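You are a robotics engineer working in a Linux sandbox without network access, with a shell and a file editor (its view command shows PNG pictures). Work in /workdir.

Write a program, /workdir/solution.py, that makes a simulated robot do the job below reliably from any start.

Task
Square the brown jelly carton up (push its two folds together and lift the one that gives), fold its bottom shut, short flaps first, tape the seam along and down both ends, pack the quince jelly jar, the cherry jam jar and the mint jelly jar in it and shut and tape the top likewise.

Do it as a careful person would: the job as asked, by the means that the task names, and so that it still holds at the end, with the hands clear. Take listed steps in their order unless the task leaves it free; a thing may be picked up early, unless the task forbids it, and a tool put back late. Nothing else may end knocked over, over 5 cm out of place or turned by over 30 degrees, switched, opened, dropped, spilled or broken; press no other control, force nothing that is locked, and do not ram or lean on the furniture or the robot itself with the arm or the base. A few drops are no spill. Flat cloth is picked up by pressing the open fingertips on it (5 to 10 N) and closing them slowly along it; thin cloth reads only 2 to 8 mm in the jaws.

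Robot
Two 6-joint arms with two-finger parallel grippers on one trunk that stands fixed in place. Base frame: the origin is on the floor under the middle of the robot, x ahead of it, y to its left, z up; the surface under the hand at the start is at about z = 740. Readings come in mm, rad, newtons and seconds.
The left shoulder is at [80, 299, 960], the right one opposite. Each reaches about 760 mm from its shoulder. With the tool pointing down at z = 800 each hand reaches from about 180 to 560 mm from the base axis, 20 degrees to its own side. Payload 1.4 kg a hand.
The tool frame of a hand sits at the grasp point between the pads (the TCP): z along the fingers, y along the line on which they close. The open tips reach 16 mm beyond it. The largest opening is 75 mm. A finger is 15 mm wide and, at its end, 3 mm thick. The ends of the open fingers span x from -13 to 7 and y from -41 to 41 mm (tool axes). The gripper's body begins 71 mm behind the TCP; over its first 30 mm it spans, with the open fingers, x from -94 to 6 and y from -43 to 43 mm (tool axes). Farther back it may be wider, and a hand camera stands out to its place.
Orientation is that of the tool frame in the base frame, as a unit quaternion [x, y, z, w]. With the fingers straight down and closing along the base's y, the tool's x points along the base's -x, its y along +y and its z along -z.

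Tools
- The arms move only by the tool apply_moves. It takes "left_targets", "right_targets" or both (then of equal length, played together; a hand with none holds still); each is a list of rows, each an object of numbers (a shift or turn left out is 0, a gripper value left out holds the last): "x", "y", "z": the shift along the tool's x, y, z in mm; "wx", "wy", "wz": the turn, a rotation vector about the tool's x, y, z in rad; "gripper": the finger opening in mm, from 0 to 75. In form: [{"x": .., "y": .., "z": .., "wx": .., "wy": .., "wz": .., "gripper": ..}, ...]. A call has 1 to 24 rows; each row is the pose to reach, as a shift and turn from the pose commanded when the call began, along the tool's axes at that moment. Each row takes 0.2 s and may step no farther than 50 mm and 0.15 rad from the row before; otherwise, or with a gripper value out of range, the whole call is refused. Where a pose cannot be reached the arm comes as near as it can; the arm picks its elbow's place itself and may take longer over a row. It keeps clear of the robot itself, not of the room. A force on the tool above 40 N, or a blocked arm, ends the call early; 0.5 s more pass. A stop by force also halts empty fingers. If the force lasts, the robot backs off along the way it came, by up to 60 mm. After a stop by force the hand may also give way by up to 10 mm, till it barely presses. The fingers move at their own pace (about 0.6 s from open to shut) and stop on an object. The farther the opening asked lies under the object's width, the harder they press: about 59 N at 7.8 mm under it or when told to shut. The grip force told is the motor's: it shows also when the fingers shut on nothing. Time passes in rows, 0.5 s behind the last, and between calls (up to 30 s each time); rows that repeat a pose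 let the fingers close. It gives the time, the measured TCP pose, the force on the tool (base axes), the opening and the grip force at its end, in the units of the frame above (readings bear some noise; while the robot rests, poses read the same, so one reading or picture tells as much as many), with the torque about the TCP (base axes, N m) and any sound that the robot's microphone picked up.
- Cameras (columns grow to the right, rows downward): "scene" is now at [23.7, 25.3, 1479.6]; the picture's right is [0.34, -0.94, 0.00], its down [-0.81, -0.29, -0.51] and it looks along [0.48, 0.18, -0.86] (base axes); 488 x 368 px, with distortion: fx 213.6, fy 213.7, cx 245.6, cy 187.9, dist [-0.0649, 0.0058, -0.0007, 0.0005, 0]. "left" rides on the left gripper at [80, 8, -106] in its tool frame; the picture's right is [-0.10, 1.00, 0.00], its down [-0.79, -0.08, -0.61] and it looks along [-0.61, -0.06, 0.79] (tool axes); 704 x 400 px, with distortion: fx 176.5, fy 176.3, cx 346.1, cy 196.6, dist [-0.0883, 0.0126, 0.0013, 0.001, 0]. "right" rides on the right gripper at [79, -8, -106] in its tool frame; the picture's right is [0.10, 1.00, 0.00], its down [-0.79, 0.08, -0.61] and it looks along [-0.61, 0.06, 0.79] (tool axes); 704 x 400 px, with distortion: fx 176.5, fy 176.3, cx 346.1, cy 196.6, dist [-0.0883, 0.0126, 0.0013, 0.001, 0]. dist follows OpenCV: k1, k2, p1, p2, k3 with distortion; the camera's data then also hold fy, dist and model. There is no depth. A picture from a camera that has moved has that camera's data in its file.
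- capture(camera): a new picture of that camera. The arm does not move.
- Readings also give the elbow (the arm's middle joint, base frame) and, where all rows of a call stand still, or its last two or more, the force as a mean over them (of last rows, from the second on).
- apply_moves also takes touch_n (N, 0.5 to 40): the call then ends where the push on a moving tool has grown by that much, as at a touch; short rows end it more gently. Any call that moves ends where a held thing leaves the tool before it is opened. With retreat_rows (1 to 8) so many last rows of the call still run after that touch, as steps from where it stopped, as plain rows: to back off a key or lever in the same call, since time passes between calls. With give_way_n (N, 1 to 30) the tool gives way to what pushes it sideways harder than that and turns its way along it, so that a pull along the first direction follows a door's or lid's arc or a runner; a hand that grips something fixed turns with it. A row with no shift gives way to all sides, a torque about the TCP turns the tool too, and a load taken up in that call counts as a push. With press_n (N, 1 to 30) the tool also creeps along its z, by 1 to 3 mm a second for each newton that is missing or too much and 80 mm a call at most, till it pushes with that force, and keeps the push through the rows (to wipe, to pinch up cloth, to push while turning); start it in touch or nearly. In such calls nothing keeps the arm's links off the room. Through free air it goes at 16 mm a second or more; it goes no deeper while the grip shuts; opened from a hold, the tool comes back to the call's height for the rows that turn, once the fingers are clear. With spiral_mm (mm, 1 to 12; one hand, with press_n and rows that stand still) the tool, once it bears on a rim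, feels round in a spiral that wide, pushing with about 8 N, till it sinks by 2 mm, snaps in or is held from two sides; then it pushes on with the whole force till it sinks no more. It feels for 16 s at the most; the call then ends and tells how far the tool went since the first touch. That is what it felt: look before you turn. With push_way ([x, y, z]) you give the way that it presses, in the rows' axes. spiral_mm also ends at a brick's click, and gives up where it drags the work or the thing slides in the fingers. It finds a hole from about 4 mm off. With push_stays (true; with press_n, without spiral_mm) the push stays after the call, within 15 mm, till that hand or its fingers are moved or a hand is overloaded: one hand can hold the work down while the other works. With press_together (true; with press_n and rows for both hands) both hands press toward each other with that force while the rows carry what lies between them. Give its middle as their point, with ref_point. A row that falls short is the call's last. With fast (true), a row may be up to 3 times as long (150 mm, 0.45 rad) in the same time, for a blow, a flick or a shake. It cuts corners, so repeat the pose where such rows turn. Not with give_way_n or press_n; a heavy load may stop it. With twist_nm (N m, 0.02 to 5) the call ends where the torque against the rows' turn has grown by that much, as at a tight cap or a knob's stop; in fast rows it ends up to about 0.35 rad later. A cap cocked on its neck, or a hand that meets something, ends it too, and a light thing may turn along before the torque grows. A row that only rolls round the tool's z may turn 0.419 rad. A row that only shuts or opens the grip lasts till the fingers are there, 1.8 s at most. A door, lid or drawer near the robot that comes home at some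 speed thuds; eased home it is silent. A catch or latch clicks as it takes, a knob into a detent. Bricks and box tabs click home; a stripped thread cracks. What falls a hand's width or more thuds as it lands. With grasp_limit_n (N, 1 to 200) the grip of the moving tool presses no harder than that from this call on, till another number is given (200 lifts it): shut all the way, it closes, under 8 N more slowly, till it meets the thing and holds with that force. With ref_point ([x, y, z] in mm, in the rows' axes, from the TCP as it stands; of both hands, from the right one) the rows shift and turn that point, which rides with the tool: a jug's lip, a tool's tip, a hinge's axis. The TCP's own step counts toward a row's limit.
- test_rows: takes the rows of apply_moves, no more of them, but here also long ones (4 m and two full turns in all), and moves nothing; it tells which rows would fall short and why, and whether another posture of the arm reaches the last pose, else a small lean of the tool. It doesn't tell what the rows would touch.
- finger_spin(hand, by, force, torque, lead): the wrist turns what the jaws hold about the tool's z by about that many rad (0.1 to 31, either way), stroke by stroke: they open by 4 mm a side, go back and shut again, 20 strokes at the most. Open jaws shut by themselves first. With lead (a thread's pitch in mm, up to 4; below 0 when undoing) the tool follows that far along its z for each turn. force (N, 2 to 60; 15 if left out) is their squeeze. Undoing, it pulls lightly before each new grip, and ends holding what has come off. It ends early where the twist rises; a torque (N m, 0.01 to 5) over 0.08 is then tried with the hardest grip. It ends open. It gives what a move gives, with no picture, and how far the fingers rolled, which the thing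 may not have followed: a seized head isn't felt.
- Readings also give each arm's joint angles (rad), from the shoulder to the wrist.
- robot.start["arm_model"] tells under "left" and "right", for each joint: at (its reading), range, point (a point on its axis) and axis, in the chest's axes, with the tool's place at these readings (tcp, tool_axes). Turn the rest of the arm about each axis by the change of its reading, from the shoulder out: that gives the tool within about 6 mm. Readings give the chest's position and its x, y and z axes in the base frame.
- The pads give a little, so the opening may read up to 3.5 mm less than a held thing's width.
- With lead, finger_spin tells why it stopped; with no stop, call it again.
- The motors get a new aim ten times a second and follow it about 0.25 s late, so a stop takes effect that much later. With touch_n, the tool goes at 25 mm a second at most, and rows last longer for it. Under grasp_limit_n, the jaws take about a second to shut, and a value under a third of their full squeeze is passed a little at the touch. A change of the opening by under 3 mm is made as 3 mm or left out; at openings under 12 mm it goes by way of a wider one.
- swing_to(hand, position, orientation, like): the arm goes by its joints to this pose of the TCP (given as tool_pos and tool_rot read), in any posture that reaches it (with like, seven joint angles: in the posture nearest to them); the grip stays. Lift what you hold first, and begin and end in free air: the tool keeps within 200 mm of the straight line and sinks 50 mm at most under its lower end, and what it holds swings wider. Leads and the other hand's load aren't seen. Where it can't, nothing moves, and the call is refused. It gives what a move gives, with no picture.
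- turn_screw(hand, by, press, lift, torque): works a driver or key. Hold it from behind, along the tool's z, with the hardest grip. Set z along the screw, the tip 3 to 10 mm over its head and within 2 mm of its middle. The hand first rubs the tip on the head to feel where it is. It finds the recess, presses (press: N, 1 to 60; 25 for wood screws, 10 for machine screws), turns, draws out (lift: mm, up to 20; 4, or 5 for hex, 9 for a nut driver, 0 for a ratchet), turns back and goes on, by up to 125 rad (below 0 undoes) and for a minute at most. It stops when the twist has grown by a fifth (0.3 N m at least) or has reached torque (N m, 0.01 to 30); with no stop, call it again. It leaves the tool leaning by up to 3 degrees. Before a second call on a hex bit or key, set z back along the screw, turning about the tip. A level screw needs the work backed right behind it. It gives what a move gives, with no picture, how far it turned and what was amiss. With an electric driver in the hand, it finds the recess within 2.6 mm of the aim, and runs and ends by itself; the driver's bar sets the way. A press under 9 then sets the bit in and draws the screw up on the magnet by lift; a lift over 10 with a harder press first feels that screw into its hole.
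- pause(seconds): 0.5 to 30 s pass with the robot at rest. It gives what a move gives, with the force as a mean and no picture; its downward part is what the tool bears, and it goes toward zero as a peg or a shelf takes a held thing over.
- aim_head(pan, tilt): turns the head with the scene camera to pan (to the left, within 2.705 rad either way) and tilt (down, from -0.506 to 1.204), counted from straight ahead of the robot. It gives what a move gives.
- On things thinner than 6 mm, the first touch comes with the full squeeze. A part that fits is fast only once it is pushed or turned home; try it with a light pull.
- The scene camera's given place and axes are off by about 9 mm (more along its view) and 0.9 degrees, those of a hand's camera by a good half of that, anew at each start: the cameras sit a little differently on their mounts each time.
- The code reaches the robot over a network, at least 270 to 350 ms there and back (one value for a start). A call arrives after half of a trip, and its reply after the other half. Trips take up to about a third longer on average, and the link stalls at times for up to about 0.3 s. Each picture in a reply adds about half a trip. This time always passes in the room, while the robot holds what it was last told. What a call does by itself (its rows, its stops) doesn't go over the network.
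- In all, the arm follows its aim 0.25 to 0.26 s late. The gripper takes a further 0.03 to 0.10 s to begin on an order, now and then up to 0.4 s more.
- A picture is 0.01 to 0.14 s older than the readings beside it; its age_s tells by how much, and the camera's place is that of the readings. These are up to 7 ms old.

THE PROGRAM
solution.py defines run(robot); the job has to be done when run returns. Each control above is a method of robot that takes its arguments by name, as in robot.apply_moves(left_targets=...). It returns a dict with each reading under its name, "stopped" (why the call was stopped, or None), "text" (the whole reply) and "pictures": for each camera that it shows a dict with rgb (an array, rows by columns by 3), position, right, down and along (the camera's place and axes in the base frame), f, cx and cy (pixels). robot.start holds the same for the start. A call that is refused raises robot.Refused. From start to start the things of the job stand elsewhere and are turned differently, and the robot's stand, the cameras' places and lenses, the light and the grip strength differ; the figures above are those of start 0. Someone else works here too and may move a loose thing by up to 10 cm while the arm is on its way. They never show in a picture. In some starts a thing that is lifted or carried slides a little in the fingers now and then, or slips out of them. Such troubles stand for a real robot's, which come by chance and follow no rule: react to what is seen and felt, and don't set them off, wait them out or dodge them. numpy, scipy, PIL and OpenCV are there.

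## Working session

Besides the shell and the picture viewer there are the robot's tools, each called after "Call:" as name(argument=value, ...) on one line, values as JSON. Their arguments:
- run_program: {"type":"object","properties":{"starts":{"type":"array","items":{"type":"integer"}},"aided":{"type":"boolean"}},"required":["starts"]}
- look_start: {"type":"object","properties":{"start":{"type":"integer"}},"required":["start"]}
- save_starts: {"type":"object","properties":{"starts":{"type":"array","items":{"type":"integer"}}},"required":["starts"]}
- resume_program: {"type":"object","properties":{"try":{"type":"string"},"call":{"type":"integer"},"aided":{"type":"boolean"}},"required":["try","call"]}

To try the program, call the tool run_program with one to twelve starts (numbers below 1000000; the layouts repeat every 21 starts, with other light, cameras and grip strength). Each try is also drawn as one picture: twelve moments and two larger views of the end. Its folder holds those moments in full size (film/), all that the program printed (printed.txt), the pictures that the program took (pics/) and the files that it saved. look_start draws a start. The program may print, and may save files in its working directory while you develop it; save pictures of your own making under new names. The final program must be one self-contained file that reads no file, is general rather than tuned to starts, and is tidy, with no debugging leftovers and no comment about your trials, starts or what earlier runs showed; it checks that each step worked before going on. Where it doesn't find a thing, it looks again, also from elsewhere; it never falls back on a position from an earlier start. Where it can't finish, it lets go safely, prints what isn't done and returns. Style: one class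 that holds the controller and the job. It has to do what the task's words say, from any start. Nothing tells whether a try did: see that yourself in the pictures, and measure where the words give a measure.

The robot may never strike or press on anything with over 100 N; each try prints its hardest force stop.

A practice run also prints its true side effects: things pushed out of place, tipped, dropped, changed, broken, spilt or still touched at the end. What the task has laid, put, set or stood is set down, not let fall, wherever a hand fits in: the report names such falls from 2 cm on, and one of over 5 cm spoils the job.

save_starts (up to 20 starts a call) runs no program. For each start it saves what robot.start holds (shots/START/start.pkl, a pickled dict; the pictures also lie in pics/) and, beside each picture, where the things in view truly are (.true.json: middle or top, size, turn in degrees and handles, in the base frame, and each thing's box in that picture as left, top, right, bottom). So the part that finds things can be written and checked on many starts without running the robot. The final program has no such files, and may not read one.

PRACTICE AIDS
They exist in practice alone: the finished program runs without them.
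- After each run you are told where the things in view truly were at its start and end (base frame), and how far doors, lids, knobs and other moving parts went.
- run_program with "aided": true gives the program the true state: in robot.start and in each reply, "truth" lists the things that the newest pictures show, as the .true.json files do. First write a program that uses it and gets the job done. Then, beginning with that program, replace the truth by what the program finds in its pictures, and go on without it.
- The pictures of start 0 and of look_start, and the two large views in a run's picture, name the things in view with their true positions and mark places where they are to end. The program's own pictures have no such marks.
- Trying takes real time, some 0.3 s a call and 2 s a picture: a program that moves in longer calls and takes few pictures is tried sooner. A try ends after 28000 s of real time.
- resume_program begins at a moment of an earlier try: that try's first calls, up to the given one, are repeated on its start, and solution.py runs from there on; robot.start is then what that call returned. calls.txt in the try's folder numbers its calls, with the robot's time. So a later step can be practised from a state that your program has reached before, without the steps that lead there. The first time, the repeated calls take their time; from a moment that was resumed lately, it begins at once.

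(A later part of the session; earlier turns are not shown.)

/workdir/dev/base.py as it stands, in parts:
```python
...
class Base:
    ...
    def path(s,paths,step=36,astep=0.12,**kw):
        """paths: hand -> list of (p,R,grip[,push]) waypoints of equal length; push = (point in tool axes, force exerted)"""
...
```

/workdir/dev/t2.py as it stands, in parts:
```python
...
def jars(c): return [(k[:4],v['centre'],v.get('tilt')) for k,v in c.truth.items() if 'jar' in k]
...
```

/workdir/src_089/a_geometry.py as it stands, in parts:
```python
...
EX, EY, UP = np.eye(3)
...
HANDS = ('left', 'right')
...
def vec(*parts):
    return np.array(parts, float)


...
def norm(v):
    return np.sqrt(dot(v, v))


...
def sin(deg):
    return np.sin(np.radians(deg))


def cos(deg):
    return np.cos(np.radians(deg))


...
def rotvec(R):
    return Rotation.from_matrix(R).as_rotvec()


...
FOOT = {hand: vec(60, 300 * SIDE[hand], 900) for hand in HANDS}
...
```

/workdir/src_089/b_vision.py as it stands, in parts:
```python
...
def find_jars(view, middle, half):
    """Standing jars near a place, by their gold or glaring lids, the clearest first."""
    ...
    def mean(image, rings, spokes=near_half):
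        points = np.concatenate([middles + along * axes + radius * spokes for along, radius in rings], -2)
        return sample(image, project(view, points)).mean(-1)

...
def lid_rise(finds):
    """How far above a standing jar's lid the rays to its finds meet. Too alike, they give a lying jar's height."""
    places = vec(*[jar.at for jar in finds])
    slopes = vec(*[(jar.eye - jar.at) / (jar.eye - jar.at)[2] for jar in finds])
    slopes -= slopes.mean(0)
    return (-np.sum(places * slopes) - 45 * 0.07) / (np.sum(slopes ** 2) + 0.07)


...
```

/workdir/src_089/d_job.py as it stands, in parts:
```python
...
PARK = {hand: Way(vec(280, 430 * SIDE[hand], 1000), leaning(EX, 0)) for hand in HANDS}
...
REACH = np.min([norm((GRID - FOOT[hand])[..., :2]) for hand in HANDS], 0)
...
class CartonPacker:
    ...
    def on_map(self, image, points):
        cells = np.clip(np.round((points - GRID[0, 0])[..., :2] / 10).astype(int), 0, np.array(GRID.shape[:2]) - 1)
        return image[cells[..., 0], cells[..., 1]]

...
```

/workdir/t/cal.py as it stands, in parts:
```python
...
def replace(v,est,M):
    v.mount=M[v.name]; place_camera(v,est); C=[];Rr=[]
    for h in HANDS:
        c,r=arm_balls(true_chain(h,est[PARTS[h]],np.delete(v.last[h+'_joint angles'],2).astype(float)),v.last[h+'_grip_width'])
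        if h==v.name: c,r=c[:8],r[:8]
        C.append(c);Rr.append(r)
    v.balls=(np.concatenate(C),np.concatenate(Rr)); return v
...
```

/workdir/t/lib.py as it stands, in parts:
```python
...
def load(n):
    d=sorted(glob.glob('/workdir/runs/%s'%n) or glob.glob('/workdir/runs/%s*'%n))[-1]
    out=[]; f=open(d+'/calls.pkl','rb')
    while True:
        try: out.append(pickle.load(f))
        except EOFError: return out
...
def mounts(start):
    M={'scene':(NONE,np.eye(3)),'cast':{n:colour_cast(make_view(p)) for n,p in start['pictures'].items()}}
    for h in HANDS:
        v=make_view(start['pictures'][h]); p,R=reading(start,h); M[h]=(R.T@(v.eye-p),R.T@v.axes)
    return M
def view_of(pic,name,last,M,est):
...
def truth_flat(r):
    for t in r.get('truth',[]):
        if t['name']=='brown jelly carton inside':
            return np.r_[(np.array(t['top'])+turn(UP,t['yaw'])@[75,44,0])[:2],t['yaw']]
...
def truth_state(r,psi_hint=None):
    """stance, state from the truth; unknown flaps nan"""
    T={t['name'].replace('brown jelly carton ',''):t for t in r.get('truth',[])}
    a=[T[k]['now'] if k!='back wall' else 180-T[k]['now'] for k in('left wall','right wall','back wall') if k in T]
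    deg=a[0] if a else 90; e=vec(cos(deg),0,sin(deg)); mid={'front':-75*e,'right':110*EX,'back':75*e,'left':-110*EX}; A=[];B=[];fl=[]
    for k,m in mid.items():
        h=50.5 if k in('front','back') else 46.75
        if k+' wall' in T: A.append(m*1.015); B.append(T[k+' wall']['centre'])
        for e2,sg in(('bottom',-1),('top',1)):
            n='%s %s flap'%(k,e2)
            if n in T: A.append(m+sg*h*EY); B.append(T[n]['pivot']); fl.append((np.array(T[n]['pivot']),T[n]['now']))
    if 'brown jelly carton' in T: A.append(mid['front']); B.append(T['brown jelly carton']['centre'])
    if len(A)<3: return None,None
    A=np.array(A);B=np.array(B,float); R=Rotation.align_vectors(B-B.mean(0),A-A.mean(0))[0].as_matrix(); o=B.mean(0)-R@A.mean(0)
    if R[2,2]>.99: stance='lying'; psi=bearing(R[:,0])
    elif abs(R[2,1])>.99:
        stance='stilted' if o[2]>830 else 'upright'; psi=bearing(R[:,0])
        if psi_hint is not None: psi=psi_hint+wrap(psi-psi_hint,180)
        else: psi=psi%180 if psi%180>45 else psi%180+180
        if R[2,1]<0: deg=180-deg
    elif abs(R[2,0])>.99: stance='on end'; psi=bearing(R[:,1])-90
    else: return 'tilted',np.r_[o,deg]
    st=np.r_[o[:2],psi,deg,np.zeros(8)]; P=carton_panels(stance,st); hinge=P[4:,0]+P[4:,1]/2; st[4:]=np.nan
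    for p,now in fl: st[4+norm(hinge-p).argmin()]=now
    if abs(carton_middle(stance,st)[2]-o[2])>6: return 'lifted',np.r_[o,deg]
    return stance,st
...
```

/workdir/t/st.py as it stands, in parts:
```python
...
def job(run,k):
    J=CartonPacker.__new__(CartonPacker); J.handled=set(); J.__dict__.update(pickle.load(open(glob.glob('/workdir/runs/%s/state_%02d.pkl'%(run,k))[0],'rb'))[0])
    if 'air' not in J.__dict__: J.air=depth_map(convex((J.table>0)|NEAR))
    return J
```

```bash
cd /workdir && cat > tmp/c1.py <<'EOF'
import sys
sys.path.insert(0,'/workdir/t')
from lib import *
import numpy as np
np.set_printoptions(precision=1,suppress=True,linewidth=200)
calls=load(sys.argv[1])
a,b=int(sys.argv[2]),int(sys.argv[3])
for k in range(a,b):
    name,kw,r=calls[k]
    if name!='apply_moves': print(k,name,kw); continue
    n=len(kw.get('left_targets') or kw.get('right_targets'))
    print(k,'rows',n,'L',np.array(r['left_tool_pos']),np.array(r['left_ft_force']),r['left_grip_width'],'R',np.array(r['right_tool_pos']),np.array(r['right_ft_force']),r['right_grip_width'],r.get('heard'),truth_state(r)[0],truth_state(r)[1][:4] if truth_state(r)[1] is not None else None)
EOF
python3 tmp/c1.py 089_start156 297 310; python3 tmp/c1.py 089_start156 320 332; grep -n "^== 8" -A3 runs/089_start15[3-5]/log.txt | cut -c1-200
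```

```text
297 capture {'camera': 'right'}
298 rows 7 L [299.4 438.1 997.3] [ 0.2  0.5 -0.8] 0.0 R [ 284.9 -443.   999.8] [ 4.7 -2.1  2.8] 74.9 None lying [420.3  15.3 -92.2  89.7]
299 rows 20 L [423.5 169.9 846. ] [1.4 1.6 2.5] 60.4 R [ 284.9 -443.1  999.6] [ 0.9  0.1 -0.2] 74.9 None lying [420.4  15.3 -92.2  89.7]
300 rows 19 L [423.6 170.  846.1] [1.3 0.1 0.6] 60.4 R [ 407.2 -142.   846.5] [ 2.2 -0.8  2.4] 60.0 None lying [420.4  15.3 -92.2  89.7]
301 capture {'camera': 'scene'}
302 rows 9 L [418.8 136.6 829.4] [1.  9.  1.3] 60.4 R [ 405.5 -111.1  832. ] [-0.1 -9.1 -1.8] 60.0 None lying [419.7  13.1 -92.2  89.9]
303 rows 20 L [402.5 120.6 907.7] [-4.4  2.9 -1.4] 60.4 R [ 393.8 -129.1  908.7] [-5.1 -1.  -0.2] 60.0 None lifted [418.6  -3.8 870.3  90.4]
304 rows 4 L [402.2 120.6 884.7] [ 0.2  5.5 -0.9] 60.4 R [ 392.5 -129.   885.5] [-6.3 -2.2  0.9] 60.0 None tilted [411.1  -2.6 846.   89.5]
305 rows 5 L [402.7 120.3 870.2] [-0.3  4.5  0.5] 60.4 R [ 393.4 -128.8  873. ] [-1.  -6.2  0.9] 60.0 None tilted [412.   -2.7 832.3  89. ]
306 rows 5 L [400.4 148.5 866.9] [ 3.3  0.1 -0.9] 60.4 R [ 393.1 -156.9  867.8] [ 5.8 -2.6 -1.2] 60.0 None lying [414.   -2.  -89.9  89.3]
307 rows 15 L [297.1 436.5 996.1] [-3.1 -2.6 -2.9] 60.4 R [ 393.9 -157.9  867.7] [ 1.3 -0.7 -0.7] 60.0 None lying [414.   -2.  -89.9  89.3]
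308 rows 15 L [297.2 436.8 996.3] [ 0.4 -0.9 -0.9] 60.4 R [ 283.7 -442.1 1000. ] [ 3.4 -1.9  1.3] 60.0 None lying [413.9  -2.  -89.9  89.3]
309 capture {'camera': 'scene'}
320 rows 7 L [297.3 436.9 996.6] [-0.1 -0.1 -0.2] 60.4 R [ 282.6 -442.1  999. ] [ 2.8 -0.1 -0.9] 74.9 None lying [413.9  -2.  -89.9  89.3]
321 rows 19 L [409.6 149.8 846.7] [ 1.3 -0.7 -1.9] 60.4 R [ 283.1 -442.6  998.9] [ 1.2 -0.1  0.3] 74.9 None lying [414.   -2.  -89.9  89.3]
322 rows 19 L [409.5 150.  846.5] [-0.4  0.6  0.2] 60.4 R [ 408.7 -162.   846.7] [ 0.9 -2.3  3.9] 60.0 None lying [414.   -2.  -89.9  89.3]
323 capture {'camera': 'scene'}
324 rows 9 L [405.1 118.2 831.1] [-0.7  7.5  1.6] 60.4 R [ 405.2 -129.6  830.4] [-0.4 -6.8 -0.8] 60.0 None lying [413.4  -4.8 -89.6  90. ]
325 rows 20 L [401.8 120.4 907.7] [-4.   3.2 -0.6] 60.4 R [ 393.1 -129.3  908.3] [-3.2 -3.3  0.6] 60.0 None tilted [426.   -3.5 865.7  90. ]
326 rows 4 L [401.4 120.7 883.8] [-4.3  4.3  0.2] 60.4 R [ 392.8 -128.3  885.5] [-7.4 -3.5  1.3] 60.0 None lifted [417.3  -3.  839.8  90. ]
327 rows 5 L [400.6 120.7 865.9] [-5.8  1.7  0.7] 60.4 R [ 393.  -128.8  868.6] [-5.9 -2.3  0.4] 60.0 None lying [417.   -3.5 -90.6  90.2]
328 rows 5 L [400.2 148.5 866.9] [-0.5  0.3 -0.2] 60.4 R [ 393.2 -157.3  867.6] [ 3.  -0.9 -0.6] 60.0 None lying [415.5  -3.4 -90.4  89.7]
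329 rows 15 L [299.5 436.4 995.9] [4.4 3.  1. ] 60.4 R [ 393.1 -157.5  867.5] [ 1.9  0.  -0.7] 60.0 None lying [415.5  -3.4 -90.4  89.7]
330 rows 15 L [299.  437.1 995.7] [1.9 0.3 0. ] 60.4 R [ 285.  -441.9  999.4] [ 3.2 -1.6  1.7] 60.0 None lying [415.5  -3.4 -90.5  89.7]
331 capture {'camera': 'scene'}
runs/089_start153/log.txt:57:== 8 turn it bottom up call 247 t=449 cpu=17
runs/089_start153/log.txt-58-  #258 measure scene 0.94 stilted [389.9  -1.8  90.   91. ] | true [396.5   3.9 866.4] 90.0 open 89 tilt 0 
runs/089_start153/log.txt-59-== 9 fold the bottom's short flaps call 258 t=480 cpu=17
runs/089_start153/log.txt-60-  flaps [94. 84.] true [395.6   2.6 866.2] 90.1 open 89 tilt 0 rb=93 lb=93
--
runs/089_start154/log.txt:57:== 8 turn it bottom up call 220 t=398 cpu=15
runs/089_start154/log.txt-58-  #231 measure scene 0.78 stilted [387.9  -0.   90.3  91. ] | true [382.5   2.  866.4] 90.0 open 89 tilt 0 
runs/089_start154/log.txt-59-== 9 fold the bottom's short flaps call 231 t=429 cpu=16
runs/089_start154/log.txt-60-  #234 measure scene 0.94 stilted [387.8   0.2  90.3  90.9] | true [382.7   2.  866.3] 90.0 open 89 tilt 0 ft=1
--
runs/089_start155/log.txt:63:== 8 turn it bottom up call 251 t=449 cpu=19
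runs/089_start155/log.txt-64-  #251 gun [ 497. -517.  769.] 44 1 | blue[ 502 -520  769]y45
runs/089_start155/log.txt-65-  #262 measure scene 0.95 stilted [391.   -1.1  90.3  92.1] | true [395.1  -0.2 866.4] 90.3 open 88 tilt 0 
runs/089_start155/log.txt-66-== 9 fold the bottom's short flaps call 262 t=480 cpu=20
```

```bash
cd /workdir && cat > tmp/c2.py <<'EOF'
import sys,re,glob
sys.path.insert(0,'/workdir/t')
from lib import *
import numpy as np
np.set_printoptions(precision=1,suppress=True,linewidth=220)
def pose(r):
    T={t['name'].replace('brown jelly carton ',''):t for t in r.get('truth',[])}
    a=[T[k]['now'] if k!='back wall' else 180-T[k]['now'] for k in('left wall','right wall','back wall') if k in T]
    deg=a[0] if a else 90; e=vec(cos(deg),0,sin(deg)); mid={'front':-75*e,'right':110*EX,'back':75*e,'left':-110*EX}; A=[];B=[]
    for k,m in mid.items():
        h=50.5 if k in('front','back') else 46.75
        if k+' wall' in T: A.append(m*1.015); B.append(T[k+' wall']['centre'])
        for e2,sg in(('bottom',-1),('top',1)):
            n='%s %s flap'%(k,e2)
            if n in T: A.append(m+sg*h*EY); B.append(T[n]['pivot'])
    if len(A)<3: return None
    A=np.array(A);B=np.array(B,float); R=Rotation.align_vectors(B-B.mean(0),A-A.mean(0))[0].as_matrix(); o=B.mean(0)-R@A.mean(0)
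    return o,R
for d in sorted(glob.glob('/workdir/runs/08[489]_*')):
    try: log=open(d+'/log.txt').read()
    except: continue
    m=re.search(r'== 8 .* call (\d+)',log); m2=re.search(r'== (9|END).* call (\d+)',log)
    if not m: continue
    calls=load(d.split('/')[-1]); R0=None
    for k in range(int(m.group(1)),int(m2.group(2))):
        name,kw,r=calls[k]
        if name=='apply_moves' and 'left_targets' in kw and 'right_targets' in kw:
            P=pose(r)
            if P is None: continue
            if R0 is None: R0=P[1]; s=d[-12:]+' '; n=0; f0=(r['left_ft_force'][1],r['right_ft_force'][1]); o0=P[0]; continue
            n+=1
            if n in(2,):
                rv=np.degrees(rotvec(P[1]@R0.T))
                print(s,'f0',f0,'o',P[0],'rot',rv,'dist %.1f'%(r['left_tool_pos'][1]-r['right_tool_pos'][1]),'F',r['left_ft_force'][1],r['right_ft_force'][1], 'M',r['left_moment'],r['right_moment'])
                break
EOF
python3 tmp/c2.py
```

```text
084_start117  f0 (6.9, -8.7) o [389.9  -2.6 880.4] rot [-1.  75.4 -2.8] dist 251.7 F 8.2 -4.5 M [-0.16, 0.02, -0.07] [-0.04, -0.02, -0.08]
084_start118  f0 (9.4, -10.4) o [384.3  -4.8 877.6] rot [-2.2 93.8 -2.9] dist 254.9 F 5.5 -7.4 M [-0.2, -0.05, -0.17] [0.21, 0.04, 0.24]
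084_start125  f0 (9.9, -7.3) o [379.8  -7.2 883.9] rot [ 0.1 88.9 -1.2] dist 255.1 F 6.2 -6.8 M [0.05, 0.03, 0.14] [-0.07, 0.06, -0.2]
084_start128  f0 (7.6, -8.2) o [399.5  14.5 884.3] rot [-0.9 89.6  3.6] dist 252.3 F 7.3 -3.4 M [-0.02, 0.02, 0.01] [0.07, -0.02, -0.09]
084_start129  f0 (5.8, -9.0) o [388.6   3.4 882.2] rot [ 0.4 90.1  4.9] dist 257.4 F 9.9 -6.8 M [-0.08, -0.02, -0.11] [0.03, 0.03, 0.01]
084_start130  f0 (8.6, -9.1) o [389.9   1.5 882.6] rot [-0.4 89.2  0.9] dist 254.2 F 6.1 -7.3 M [-0.11, 0.04, -0.08] [0.06, 0.02, 0.03]
084_start131  f0 (7.6, -7.7) o [395.3  -4.7 880.7] rot [-1.4 93.3 -0.6] dist 255.4 F 10.1 -12.1 M [-0.27, 0.08, -0.26] [0.22, 0.03, 0.29]
084_start132  f0 (8.6, -8.8) o [393.7   0.  885.5] rot [-0.2 89.2  1.7] dist 252.2 F 3.6 -4.9 M [-0.1, -0.06, 0.01] [-0.03, 0.07, -0.04]
084_start133  f0 (8.5, -7.6) o [381.6   3.5 880.2] rot [-0.5 69.2  2.3] dist 251.3 F 9.9 -11.7 M [-0.21, 0.14, -0.27] [0.03, 0.09, 0.01]
084_start134  f0 (8.4, -9.2) o [403.8  -3.5 886.5] rot [-1.3 89.4 -1.7] dist 255.5 F 6.7 -6.8 M [-0.12, 0.04, -0.15] [0.12, 0.0, 0.13]
084_start135  f0 (7.5, -7.0) o [422.9  -3.9 886.1] rot [-0.6 88.8 -0.2] dist 248.1 F 6.8 -6.2 M [0.0, 0.03, 0.06] [-0.04, 0.06, -0.14]
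088_start136  f0 (9.2, -7.6) o [391.9  -1.3 881.3] rot [-5.3 89.   2.2] dist 254.2 F 5.4 -7.3 M [-0.08, -0.01, -0.12] [0.07, 0.03, 0.06]
088_start138  f0 (8.7, -8.9) o [393.   -7.8 882. ] rot [ 3. 88. -2.] dist 251.6 F 5.1 -5.9 M [-0.04, -0.03, 0.06] [0.03, 0.08, -0.11]
088_start139  f0 (10.0, -10.1) o [386.  -5. 883.] rot [ 0.9 87.6 -6.2] dist 253.9 F 8.1 -6.2 M [-0.16, 0.07, -0.12] [0.22, 0.03, 0.2]
088_start140  f0 (5.9, -7.4) o [400.8   1.3 884.5] rot [ 1.  89.2  0.6] dist 256.8 F 6.3 -6.6 M [0.01, 0.06, 0.15] [-0.03, 0.06, -0.08]
088_start141  f0 (6.6, -9.0) o [398.5   2.5 883.4] rot [-2.8 90.  -0.3] dist 257.5 F 8.2 -7.2 M [-0.14, 0.01, -0.03] [0.04, 0.05, -0.06]
088_start142  f0 (9.2, -7.3) o [399.3  -6.  885.4] rot [-0.9 89.4  0.4] dist 260.1 F 6.4 -8.0 M [-0.14, 0.02, -0.19] [0.15, -0.1, 0.05]
088_start143  f0 (8.2, -7.9) o [398.8  -5.5 885.3] rot [ 1.1 89.1 -0.7] dist 257.3 F 7.0 -4.3 M [0.01, 0.05, 0.04] [0.03, -0.01, -0.06]
088_start144  f0 (6.2, -7.3) o [395.1  -2.7 882.8] rot [ 4.  88.8  2.2] dist 256.4 F 5.5 -7.8 M [-0.08, 0.01, -0.05] [0.0, 0.0, 0.04]
088_start145  f0 (7.8, -8.2) o [387.9  -5.8 883.4] rot [-1.6 89.2 -2.1] dist 257.0 F 9.8 -7.2 M [-0.09, 0.0, -0.12] [0.14, -0.01, 0.0]
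088_start146  f0 (9.2, -10.9) o [382.6  -6.9 879.8] rot [ 2.7 89.3  0.3] dist 255.1 F 6.9 -8.2 M [-0.1, 0.01, -0.07] [0.04, 0.05, 0.05]
088_start147  f0 (9.1, -8.9) o [388.9   2.5 884.1] rot [ 1.7 88.   3. ] dist 260.0 F 4.4 -3.4 M [0.12, 0.04, 0.1] [-0.06, -0.02, -0.16]
088_start149  f0 (7.5, -7.0) o [397.1  14.6 885. ] rot [ 0.7 89.3  3. ] dist 252.3 F 5.7 -6.8 M [-0.04, -0.01, 0.03] [-0.01, 0.05, 0.0]
089_start150  f0 (7.6, -5.6) o [390.7   2.5 883. ] rot [-1.9 88.9  4. ] dist 257.3 F 10.5 -6.1 M [-0.13, -0.05, -0.19] [0.15, 0.07, 0.01]
089_start151  f0 (9.4, -10.0) o [389.6   4.2 884.3] rot [-2.2 89.3  0.4] dist 254.2 F 6.3 -6.7 M [-0.17, 0.02, -0.07] [0.12, -0.02, 0.05]
089_start152  f0 (9.0, -8.7) o [395.7  -1.1 881.2] rot [-1.4 89.  -0.6] dist 255.9 F 8.9 -6.2 M [-0.04, 0.04, 0.03] [0.06, 0.04, -0.01]
089_start153  f0 (8.1, -7.6) o [398.2   3.3 884.9] rot [ 0.9 89.3 -0.1] dist 251.8 F 7.6 -5.8 M [-0.08, -0.02, -0.05] [0.09, 0.0, 0.03]
089_start154  f0 (8.2, -7.6) o [383.2   1.6 882.2] rot [ 3.4 84.8  1.6] dist 251.8 F 7.7 -9.1 M [-0.08, 0.0, 0.02] [0.04, 0.02, -0.02]
089_start155  f0 (9.1, -10.8) o [398.3  -0.8 885.9] rot [-0.7 89.4 -0.8] dist 255.4 F 8.0 -6.1 M [-0.18, 0.05, -0.15] [0.13, 0.08, 0.15]
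089_start156  f0 (9.0, -9.1) o [411.1  -2.6 846. ] rot [ 0.7 10.7  1.2] dist 249.6 F 5.5 -2.2 M [0.11, 0.01, 0.19] [0.05, -0.05, -0.14]
089_start157  f0 (9.9, -8.0) o [409.8   9.8 881.8] rot [-2.1 89.6 -0.8] dist 254.6 F 7.1 -3.3 M [-0.07, 0.09, -0.08] [0.09, 0.01, -0.02]
089_start158  f0 (8.3, -8.4) o [418.7 -24.4 884. ] rot [-1.3 88.7  1.5] dist 262.0 F 3.4 -3.2 M [0.0, -0.01, -0.04] [0.06, -0.08, -0.03]
089_start159  f0 (6.7, -6.9) o [394.6  -3.6 884.1] rot [ 2.6 88.6  0.3] dist 251.8 F 6.8 -9.0 M [-0.01, 0.0, 0.01] [0.01, -0.02, -0.04]
089_start169  f0 (9.0, -7.2) o [385.4   0.5 885.5] rot [-0.7 89.8  0.5] dist 256.4 F 6.2 -7.8 M [-0.06, 0.05, 0.05] [-0.02, 0.11, -0.05]
089_start170  f0 (9.3, -6.2) o [400.6  18.5 885.5] rot [-0.9 89.3  1.6] dist 251.9 F 6.6 -6.7 M [0.0, 0.06, 0.05] [-0.02, 0.02, -0.11]
```

```bash
cd /workdir && sed -n '/^def find_jars/,/^def find_lying_jar/p' src/b_vision.py; cat t/st.py; sed -n 112,135p runs/089_start156/calls.txt
```

```text
def find_jars(view, middle, half):
    """Standing jars near a place, by their gold or glaring lids, the clearest first."""
    lid = np.maximum(*view.jar_colours[::2])
    grid, disc = plan_view(middle, half, 4, JAR_TOP), norm(plan_view(NONE, 24, 4, 0)) < 23
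    filled = cv2.filter2D(sample(lid, project(view, grid)), -1, disc / disc.sum())
    places, filled = grid[filled > 0.6], filled[filled > 0.6]
    if not len(places):
        return []
    away = bearing(places - view.eye)[:, None]
    spokes = heading(away + np.arange(-110, 111, 10))
    scores = (filled - sample(lid, project(view, places[:, None] + 37 * spokes)).mean(1)) * in_sight(view, places)
    jars = []
    while scores.max() > 0.45:
        k = scores.argmax()
        gap = 0.6 * norm(places[k] - view.eye) / view.focal[0]
        inside, outside = (LID_RADIUS - gap) * spokes[k], (LID_RADIUS + gap) * spokes[k]
        at = level(climb(lambda xy: edge_strength(view, level(xy, JAR_TOP) + inside, level(xy, JAR_TOP) + outside),
                         places[k, :2], vec(1, 1))[0], JAR_TOP)
        body = project(view, at - 26 * heading(away[k] + np.arange(-45, 46, 15)) - np.r_[22:66:6][:, None, None] * UP)
        green, orange = (np.percentile(sample(image, body), 70) for image in (view.lime, view.brown))
        jars.append(SimpleNamespace(at=at, score=scores[k], green=green, orange=orange,
                                    slant=slant(view, at), eye=view.eye))
        scores[norm(places - places[k]) < 48] = 0
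    return jars


def lying_jar_fit(view, middles, axes):
    """How well jars with these middles and directions to their lids fit a view: lid, body, and nothing around."""
    middles, axes = middles[..., None, :], axes[..., None, :]
    to_eye = unit(view.eye - middles)
    side, facing = unit(cross(axes, to_eye)), np.sign(dot(axes, to_eye))[..., None]
    angles = np.arange(15, 180, 30)[:, None]
    near_half = cos(angles) * side + sin(angles) * cross(side, axes)
    gold, jelly, glare = view.jar_colours

    def mean(image, rings, spokes=near_half):
        points = np.concatenate([middles + along * axes + radius * spokes for along, radius in rings], -2)
        return sample(image, project(view, points)).mean(-1)

    lid = mean(np.maximum(gold, 0.7 * glare), [(27, 25), (33, 25), (36, 24 * (facing < 0))])
    body = mean(np.maximum(jelly, 0.7 * glare), product(range(-29, 12, 10), [25]))
    coloured = np.max(view.jar_colours, 0)
    ends = mean(coloured, [(42, -26 * facing), (-41, 26 * facing)])
    return (lid + body - ends - mean(coloured, product((-25, -5, 15, 30), (-32, 32)), side)) / 2


def find_lying_jar(views, panels, places):
import sys,types,pickle,glob
exec(''.join(open('/workdir/src/%s.py'%f).read() for f in 'a_geometry b_vision c_ways d_job e_steps'.split()))
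sys.modules['waymod']=types.ModuleType('waymod'); sys.modules['waymod'].Way=Way
np.set_printoptions(precision=1,suppress=True,linewidth=190)
def job(run,k):
    J=CartonPacker.__new__(CartonPacker); J.handled=set(); J.__dict__.update(pickle.load(open(glob.glob('/workdir/runs/%s/state_%02d.pkl'%(run,k))[0],'rb'))[0])
    if 'air' not in J.__dict__: J.air=depth_map(convex((J.table>0)|NEAR))
    return J
112 196.7 s apply_moves
113 198.1 s apply_moves
114 199.6 s apply_moves
115 201.0 s apply_moves
116 203.1 s apply_moves
117 205.8 s apply_moves
118 206.2 s capture
119 207.9 s apply_moves
120 210.3 s apply_moves
121 215.4 s apply_moves
122 217.0 s apply_moves
123 218.6 s apply_moves
124 222.3 s apply_moves
125 222.7 s capture
126 224.7 s pause
127 225.0 s capture
128 226.5 s pause
129 226.8 s capture
130 230.2 s apply_moves
131 231.5 s pause
132 231.8 s capture
133 234.6 s apply_moves
134 234.9 s capture
135 236.6 s pause
```

```bash
cd /workdir && cat t/p1.py; python3 t/p1.py 089_start156 125 129 132 134; grep -n "def lid_rise" -A14 src/b_vision.py
```

```text
# p1.py RUN call... : recorded pictures
exec(open('/workdir/t/lib.py').read())
ims=[]
for a in sys.argv[1:]:
    if '_start' in a: D=load(a); continue
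    m=int(a)
    while D[m][0]!='capture': m+=1
    c=D[m][1]['camera']; im=D[m][2]['pictures'][c]['rgb'][...,::-1].copy()
    if c=='scene': im=cv2.resize(im[30:300,10:485],(704,400),interpolation=cv2.INTER_CUBIC)
    cv2.putText(im,'%d %s'%(m,c),(5,15),0,.5,(0,0,255),1); ims.append(im)
sheet(ims,2)
296:def lid_rise(finds):
297-    """How far above a standing jar's lid the rays to its finds meet. Too alike, they give a lying jar's height."""
298-    places = vec(*[jar.at for jar in finds])
299-    slopes = vec(*[(jar.eye - jar.at) / (jar.eye - jar.at)[2] for jar in finds])
300-    slopes -= slopes.mean(0)
301-    return (-np.sum(places * slopes) - 45 * 0.07) / (np.sum(slopes ** 2) + 0.07)
302-
303-
304-def find_gun(view, middle, half):
305-    """The lying tape gun near a place, by its blue handle and hub and its roll: its middle and axes, or None."""
306-    blue, orange = ramp(-view.warm, 0.1, 0.25), ramp(view.warm, 0.15, 0.3)
307-    patch = plan_view(NONE, 80, 5, 0).reshape(-1, 3)
308-    bar, hub, ring = patch[np.abs(patch[:, 1]) <= 35], patch[norm(patch) < 35], patch[np.abs(norm(patch) - 44) < 7]
309-    weight = np.clip(np.minimum(1.4 - np.abs(bar[:, 1]) / 18, 5 - np.abs(bar[:, 0]) / 14), -0.5, 1)
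310-    weight /= weight.clip(0).sum()
```

View /workdir/tmp/m.png

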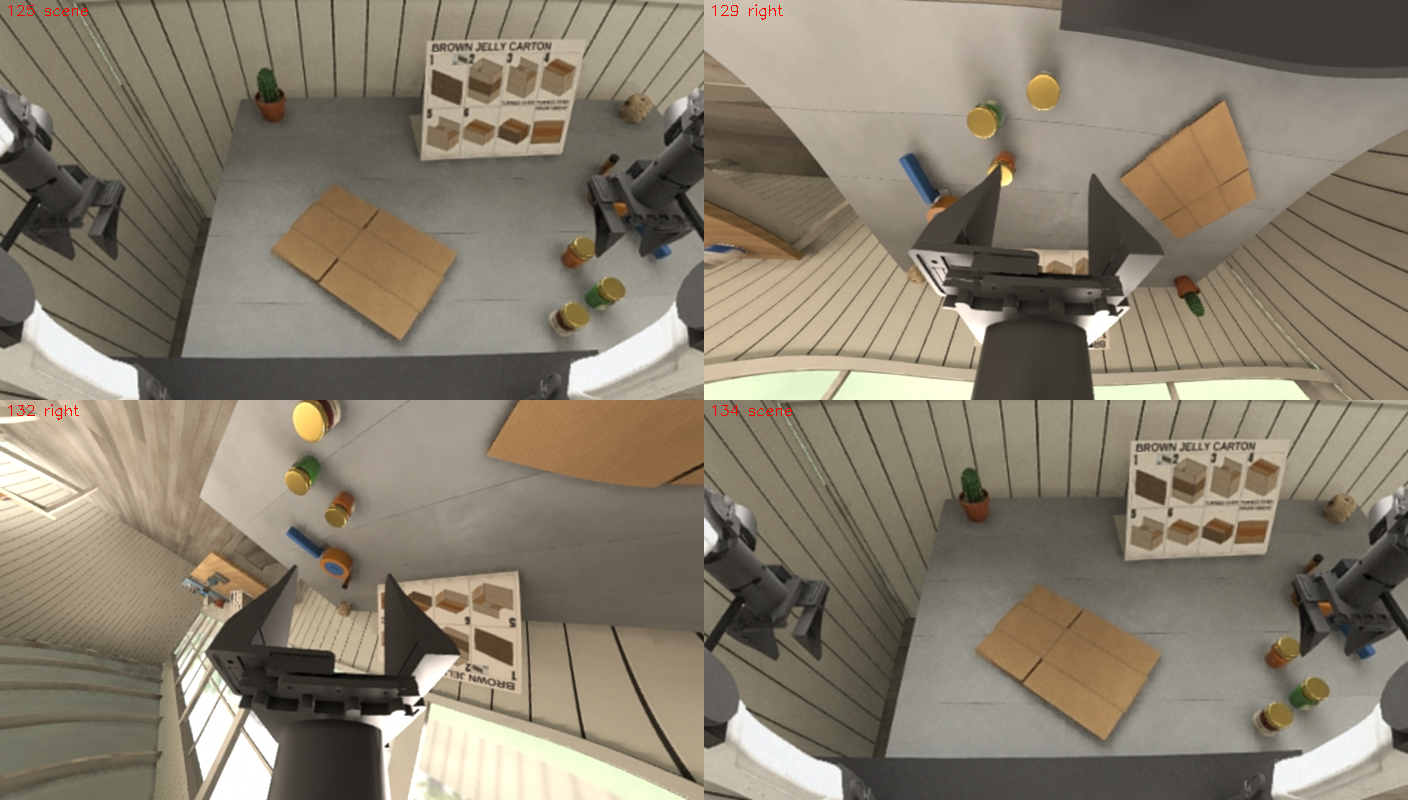

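```bash
cd /workdir && cat > tmp/j1.py <<'EOF'
exec(open('/workdir/t/lib.py').read())
exec(open('/workdir/t/st.py').read())
run='089_start156'; D=load(run); J=job(run,4); M=mounts(D[0][2]); M['left']=J.mounts['left']; M['right']=J.mounts['right']
finds=[]
for k in (125,127,129,132,134):
    last=[D[j][2] for j in range(k) if 'left_tool_pos' in D[j][2]][-1]
    c=D[k][1]['camera']; v=view_of(D[k][2]['pictures'][c],c,last,M,J.estimate)
    for j in find_jars(v,vec(480,0),700):
        print(k,c,j.at,'score %.2f slant %.1f'%(j.score,j.slant), J.on_map(J.table,j.at), J.on_map(REACH,j.at)); finds.append(j)
for p in [(849,-302),(396,-520),(238,-441),(293,-538)]:
    g=[j for j in finds if norm(j.at[:2]-p)<35]
    print(p,len(g),lid_rise(g) if g else None)
import json,glob
R=[];C=[]
for f in glob.glob('/workdir/shots/*/pics/000_*.true.json'):
    for t in json.load(open(f))['things']:
        p=np.array(t.get('centre') or t.get('top') or t.get('middle') or [0,0,0],float)
        r=min(norm((p-FOOT[h])[:2]) for h in HANDS)
        if 'jar' in t['name']: R.append(r)
        elif 'carton' not in t['name'] and 'gun' not in t['name']: C.append((t['name'],round(r)))
print(np.percentile(R,[0,50,90,99,100])); 
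from collections import defaultdict
d=defaultdict(list)
for n,r in C: d[n].append(r)
for n in d: print(n,min(d[n]),max(d[n]),len(d[n]))
EOF
python3 tmp/j1.py
```

```text
125 scene [ 390.2 -511.5  812. ] score 0.99 slant 0.9 210.0 391.1521443121589
125 scene [ 239.8 -440.1  812. ] score 0.91 slant 0.7 60.0 228.0350850198276
125 scene [ 292.5 -538.1  812. ] score 0.83 slant 0.9 110.0 332.41540277189324
125 scene [1133.5 -634.5  812. ] score 0.74 slant 1.9 0.0 1119.7321108193692
125 scene [ 824.2 -607.8  812. ] score 0.73 slant 1.5 170.0 820.792300158816
125 scene [1058.4 -364.8  812. ] score 0.72 slant 1.6 0.0 1001.7983829094555
125 scene [ 922.5 -578.2  812. ] score 0.71 slant 1.6 70.0 904.4335243676011
125 scene [ 692.  -538.1  812. ] score 0.71 slant 1.3 300.0 674.1661516273269
125 scene [ 905.1 -466.5  812. ] score 0.70 slant 1.5 81.968994 866.8333173107734
125 scene [ 894.6 -239.8  812. ] score 0.69 slant 1.4 110.0 832.1658488546619
125 scene [ 710.5 -395.2  812. ] score 0.69 slant 1.2 290.0 657.6473218982952
125 scene [1128.4 -506.4  812. ] score 0.68 slant 1.8 0.0 1090.4127658827183
125 scene [ 702.6 -303.   812. ] score 0.68 slant 1.1 300.0 640.0
125 scene [1124.4 -308.9  812. ] score 0.68 slant 1.7 0.0 1060.0471687618433
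125 scene [ 906.  -654.5  812. ] score 0.65 slant 1.6 80.0 919.2388155425118
125 scene [ 881.1 -346.2  812. ] score 0.65 slant 1.4 120.0 821.5229759416349
125 scene [ 682.4 -207.4  812. ] score 0.62 slant 1.0 320.0 626.4982043070834
125 scene [ 698.8 -467.9  812. ] score 0.59 slant 1.2 291.969 662.1933252457321
125 scene [ 849.8 -510.5  812. ] score 0.57 slant 1.5 140.0 817.4350127074323
125 scene [ 849.5 -302.   812. ] score 0.55 slant 1.3 150.0 790.0
125 scene [ 799.5 -223.6  812. ] score 0.50 slant 1.2 200.0 744.3117626371358
125 scene [1133.1 -574.   812. ] score 0.48 slant 1.9 0.0 1103.5397591387452
127 left [ 377.5 -484.   812. ] score 0.64 slant 3.2 200.0 367.1511950137164
129 right [ 287. -539.  812.] score 1.00 slant 0.5 110.0 332.41540277189324
129 right [ 233.2 -444.9  812. ] score 0.99 slant 0.1 50.0 220.22715545545242
129 right [ 384.2 -516.5  812. ] score 0.65 slant 0.7 200.0 388.329756778952
132 right [ 388.2 -508.2  812. ] score 0.98 slant 1.0 210.0 391.1521443121589
132 right [ 240.2 -438.4  812. ] score 0.91 slant 0.7 60.0 228.0350850198276
132 right [ 292.6 -532.4  812. ] score 0.84 slant 1.0 110.0 325.2691193458119
132 right [ 938.1 -336.4  812. ] score 0.68 slant 2.5 60.0 880.9086218218097
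132 right [ 963.2 -211.1  812. ] score 0.61 slant 2.5 40.0 904.4888059008802
132 right [ 684.4 -395.4  812. ] score 0.58 slant 1.6 320.0 628.0127387243033
132 right [ 869.5 -410.   812. ] score 0.54 slant 2.3 130.0 817.4350127074323
132 right [ 796.6 -212.6  812. ] score 0.52 slant 1.9 200.0 745.4528824815154
132 right [ 672.6 -309.6  812. ] score 0.51 slant 1.5 330.0 610.0819617067857
132 right [ 855.9 -286.   812. ] score 0.50 slant 2.2 140.0 800.0624975587845
134 scene [ 390.4 -513.5  812. ] score 0.99 slant 0.9 210.0 391.1521443121589
134 scene [ 239.8 -439.8  812. ] score 0.91 slant 0.7 60.0 228.0350850198276
134 scene [ 292.5 -537.4  812. ] score 0.83 slant 0.9 110.0 332.41540277189324
134 scene [1133.2 -634.8  812. ] score 0.76 slant 1.9 0.0 1119.7321108193692
134 scene [ 824.1 -607.8  812. ] score 0.74 slant 1.5 170.0 820.792300158816
134 scene [1058.4 -364.6  812. ] score 0.72 slant 1.6 0.0 1001.7983829094555
134 scene [ 923.9 -578.8  812. ] score 0.71 slant 1.6 70.0 904.4335243676011
134 scene [ 692.  -537.9  812. ] score 0.70 slant 1.3 300.0 674.1661516273269
134 scene [ 710.6 -394.9  812. ] score 0.69 slant 1.2 290.0 656.2011886609167
134 scene [ 894.6 -239.9  812. ] score 0.69 slant 1.4 110.0 832.1658488546619
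134 scene [ 702.6 -303.2  812. ] score 0.69 slant 1.1 300.0 640.0
134 scene [1128.4 -506.4  812. ] score 0.69 slant 1.8 0.0 1090.4127658827183
134 scene [ 905.1 -466.6  812. ] score 0.69 slant 1.5 81.968994 866.8333173107734
134 scene [1128.1 -313.9  812. ] score 0.68 slant 1.7 0.0 1070.046727951635
134 scene [ 881.1 -346.1  812. ] score 0.66 slant 1.4 120.0 821.5229759416349
134 scene [ 906.5 -654.   812. ] score 0.65 slant 1.6 80.0 919.2388155425118
134 scene [ 682.4 -207.2  812. ] score 0.63 slant 1.0 320.0 626.4982043070834
134 scene [ 698.8 -467.9  812. ] score 0.60 slant 1.2 291.969 662.1933252457321
134 scene [ 849.6 -511.8  812. ] score 0.57 slant 1.5 140.0 817.4350127074323
134 scene [ 849.4 -302.   812. ] score 0.53 slant 1.3 150.0 790.0
134 scene [ 823.  -555.8  812. ] score 0.50 slant 1.5 170.0 803.2434251209281
134 scene [1132.5 -572.1  812. ] score 0.48 slant 1.9 0.0 1103.5397591387452
134 scene [ 799.5 -224.   812. ] score 0.47 slant 1.2 200.0 744.3117626371358
(849, -302) 3 6.072183291214878
(396, -520) 4 -19.138628355371555
(238, -441) 4 -11.569602790082413
(293, -538) 4 -14.36352739285239
[210.4 428.3 611.  702.8 702.8]
```

```bash
cd /workdir && cat > tmp/j2.py <<'EOF'
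exec(open('/workdir/t/lib.py').read())
exec(open('/workdir/t/st.py').read())
import re
for d in sorted(glob.glob('/workdir/runs/'+sys.argv[1])):
    run=d.split('/')[-1]
    try: D=load(run); J=job(run,4)
    except Exception as e: continue
    log=open(d+'/log.txt').read(); a=int(re.search(r'== 2 .* call (\d+)',log).group(1)); m=re.search(r'== 6 .* call (\d+)',log)
    if not m: continue
    b=int(m.group(1))
    M=mounts(D[0][2]); M['left']=J.mounts['left']; M['right']=J.mounts['right']
    T=[];F=[]; last=D[0][2]; jars={}
    for k in range(a,b):
        name,kw,r=D[k]
        for t in r.get('truth',[]):
            if 'jar' in t['name']: jars[t['name']]=np.array(t['centre'][:2])
        if 'left_tool_pos' in r: last=r
        if name!='capture': continue
        c=kw['camera']
        if min(norm(np.array(last[h+'_tool_pos'])-PARK[h].p) for h in HANDS)>40: continue
        v=view_of(r['pictures'][c],c,last,M,J.estimate)
        for j in find_jars(v,vec(480,0),700):
            if j.slant<2.3 and max(J.on_map(J.table, j.at + vec([0], [35]) * EX)) > 15:
                (T if min(norm(j.at[:2]-p) for p in jars.values())<35 else F).append((j.score,J.on_map(REACH,j.at),c))
    Ts=np.array([t[0] for t in T]); F.sort(reverse=True)
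    print(run,'true n',len(T),np.round(100*np.percentile(Ts,[0,10,25,50])),'false',len(F),[(round(100*s),round(r),c[0]) for s,r,c in F[:3]], [(round(100*s),round(r),c[0]) for s,r,c in F if r<720][:2],flush=True)
EOF
(python3 tmp/j2.py '089_*' > tmp/j2a.txt &  python3 tmp/j2.py '088_*' > tmp/j2b.txt; wait); cat tmp/j2a.txt tmp/j2b.txt
```

```text
089_start150 true n 51 [ 83.  86.  99. 100.] false 2 [(87, 551, 'r'), (67, 684, 's')] [(87, 551, 'r'), (67, 684, 's')]
089_start151 true n 70 [78. 85. 98. 99.] false 4 [(69, 645, 's'), (67, 697, 's'), (52, 539, 'l')] [(69, 645, 's'), (67, 697, 's')]
089_start152 true n 46 [ 65.  89.  98. 100.] false 3 [(74, 601, 's'), (50, 696, 's'), (48, 636, 's')] [(74, 601, 's'), (50, 696, 's')]
089_start153 true n 43 [47. 96. 97. 99.] false 11 [(89, 310, 's'), (71, 638, 's'), (71, 613, 'r')] [(89, 310, 's'), (71, 638, 's')]
089_start154 true n 25 [94. 96. 96. 98.] false 2 [(74, 631, 's'), (49, 662, 's')] [(74, 631, 's'), (49, 662, 's')]
089_start155 true n 37 [58. 82. 87. 97.] false 5 [(83, 559, 's'), (66, 621, 's'), (50, 755, 's')] [(83, 559, 's'), (66, 621, 's')]
089_start156 true n 73 [58. 83. 91. 99.] false 149 [(80, 881, 'r'), (79, 653, 'r'), (77, 923, 'r')] [(79, 653, 'r'), (77, 611, 'r')]
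089_start157 true n 62 [ 83.  99. 100. 100.] false 5 [(93, 452, 'l'), (64, 694, 's'), (57, 778, 's')] [(93, 452, 'l'), (64, 694, 's')]
089_start158 true n 113 [47. 96. 97. 99.] false 9 [(78, 415, 's'), (70, 692, 's'), (69, 788, 's')] [(78, 415, 's'), (70, 692, 's')]
089_start159 true n 41 [60. 97. 98. 99.] false 2 [(48, 753, 's'), (46, 741, 's')] []
089_start169 true n 56 [63. 78. 97. 99.] false 7 [(82, 498, 's'), (64, 530, 's'), (64, 771, 's')] [(82, 498, 's'), (64, 530, 's')]
089_start170 true n 44 [51. 68. 96. 99.] false 6 [(76, 633, 's'), (71, 689, 's'), (50, 646, 'r')] [(76, 633, 's'), (71, 689, 's')]
088_start136 true n 44 [68. 92. 95. 98.] false 4 [(69, 659, 's'), (60, 759, 's'), (48, 710, 's')] [(69, 659, 's'), (48, 710, 's')]
088_start138 true n 63 [60. 98. 99. 99.] false 10 [(71, 633, 's'), (60, 547, 's'), (51, 912, 'l')] [(71, 633, 's'), (60, 547, 's')]
088_start139 true n 35 [ 75.  94.  97. 100.] false 2 [(95, 349, 'l'), (68, 692, 's')] [(95, 349, 'l'), (68, 692, 's')]
088_start140 true n 42 [73. 93. 98. 99.] false 4 [(96, 335, 'r'), (80, 498, 's'), (50, 609, 's')] [(96, 335, 'r'), (80, 498, 's')]
088_start141 true n 35 [59. 73. 82. 99.] false 2 [(51, 727, 's'), (50, 720, 's')] []
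088_start142 true n 34 [71. 91. 93. 98.] false 4 [(67, 626, 's'), (49, 656, 's'), (48, 630, 's')] [(67, 626, 's'), (49, 656, 's')]
088_start143 true n 41 [60. 99. 99. 99.] false 3 [(70, 600, 's'), (60, 318, 's'), (49, 668, 's')] [(70, 600, 's'), (60, 318, 's')]
088_start144 true n 41 [53. 86. 98. 99.] false 2 [(59, 634, 's'), (46, 630, 's')] [(59, 634, 's'), (46, 630, 's')]
088_start145 true n 48 [47. 96. 97. 99.] false 9 [(83, 342, 's'), (64, 706, 's'), (57, 310, 's')] [(83, 342, 's'), (64, 706, 's')]
088_start146 true n 38 [52. 84. 97. 99.] false 8 [(53, 242, 's'), (52, 242, 's'), (52, 242, 's')] [(53, 242, 's'), (52, 242, 's')]
088_start147 true n 58 [ 70.  93.  99. 100.] false 2 [(61, 656, 's'), (57, 651, 's')] [(61, 656, 's'), (57, 651, 's')]
088_start149 true n 42 [ 52.  97.  99. 100.] false 12 [(68, 610, 's'), (68, 691, 's'), (61, 712, 's')] [(68, 610, 's'), (68, 691, 's')]
```

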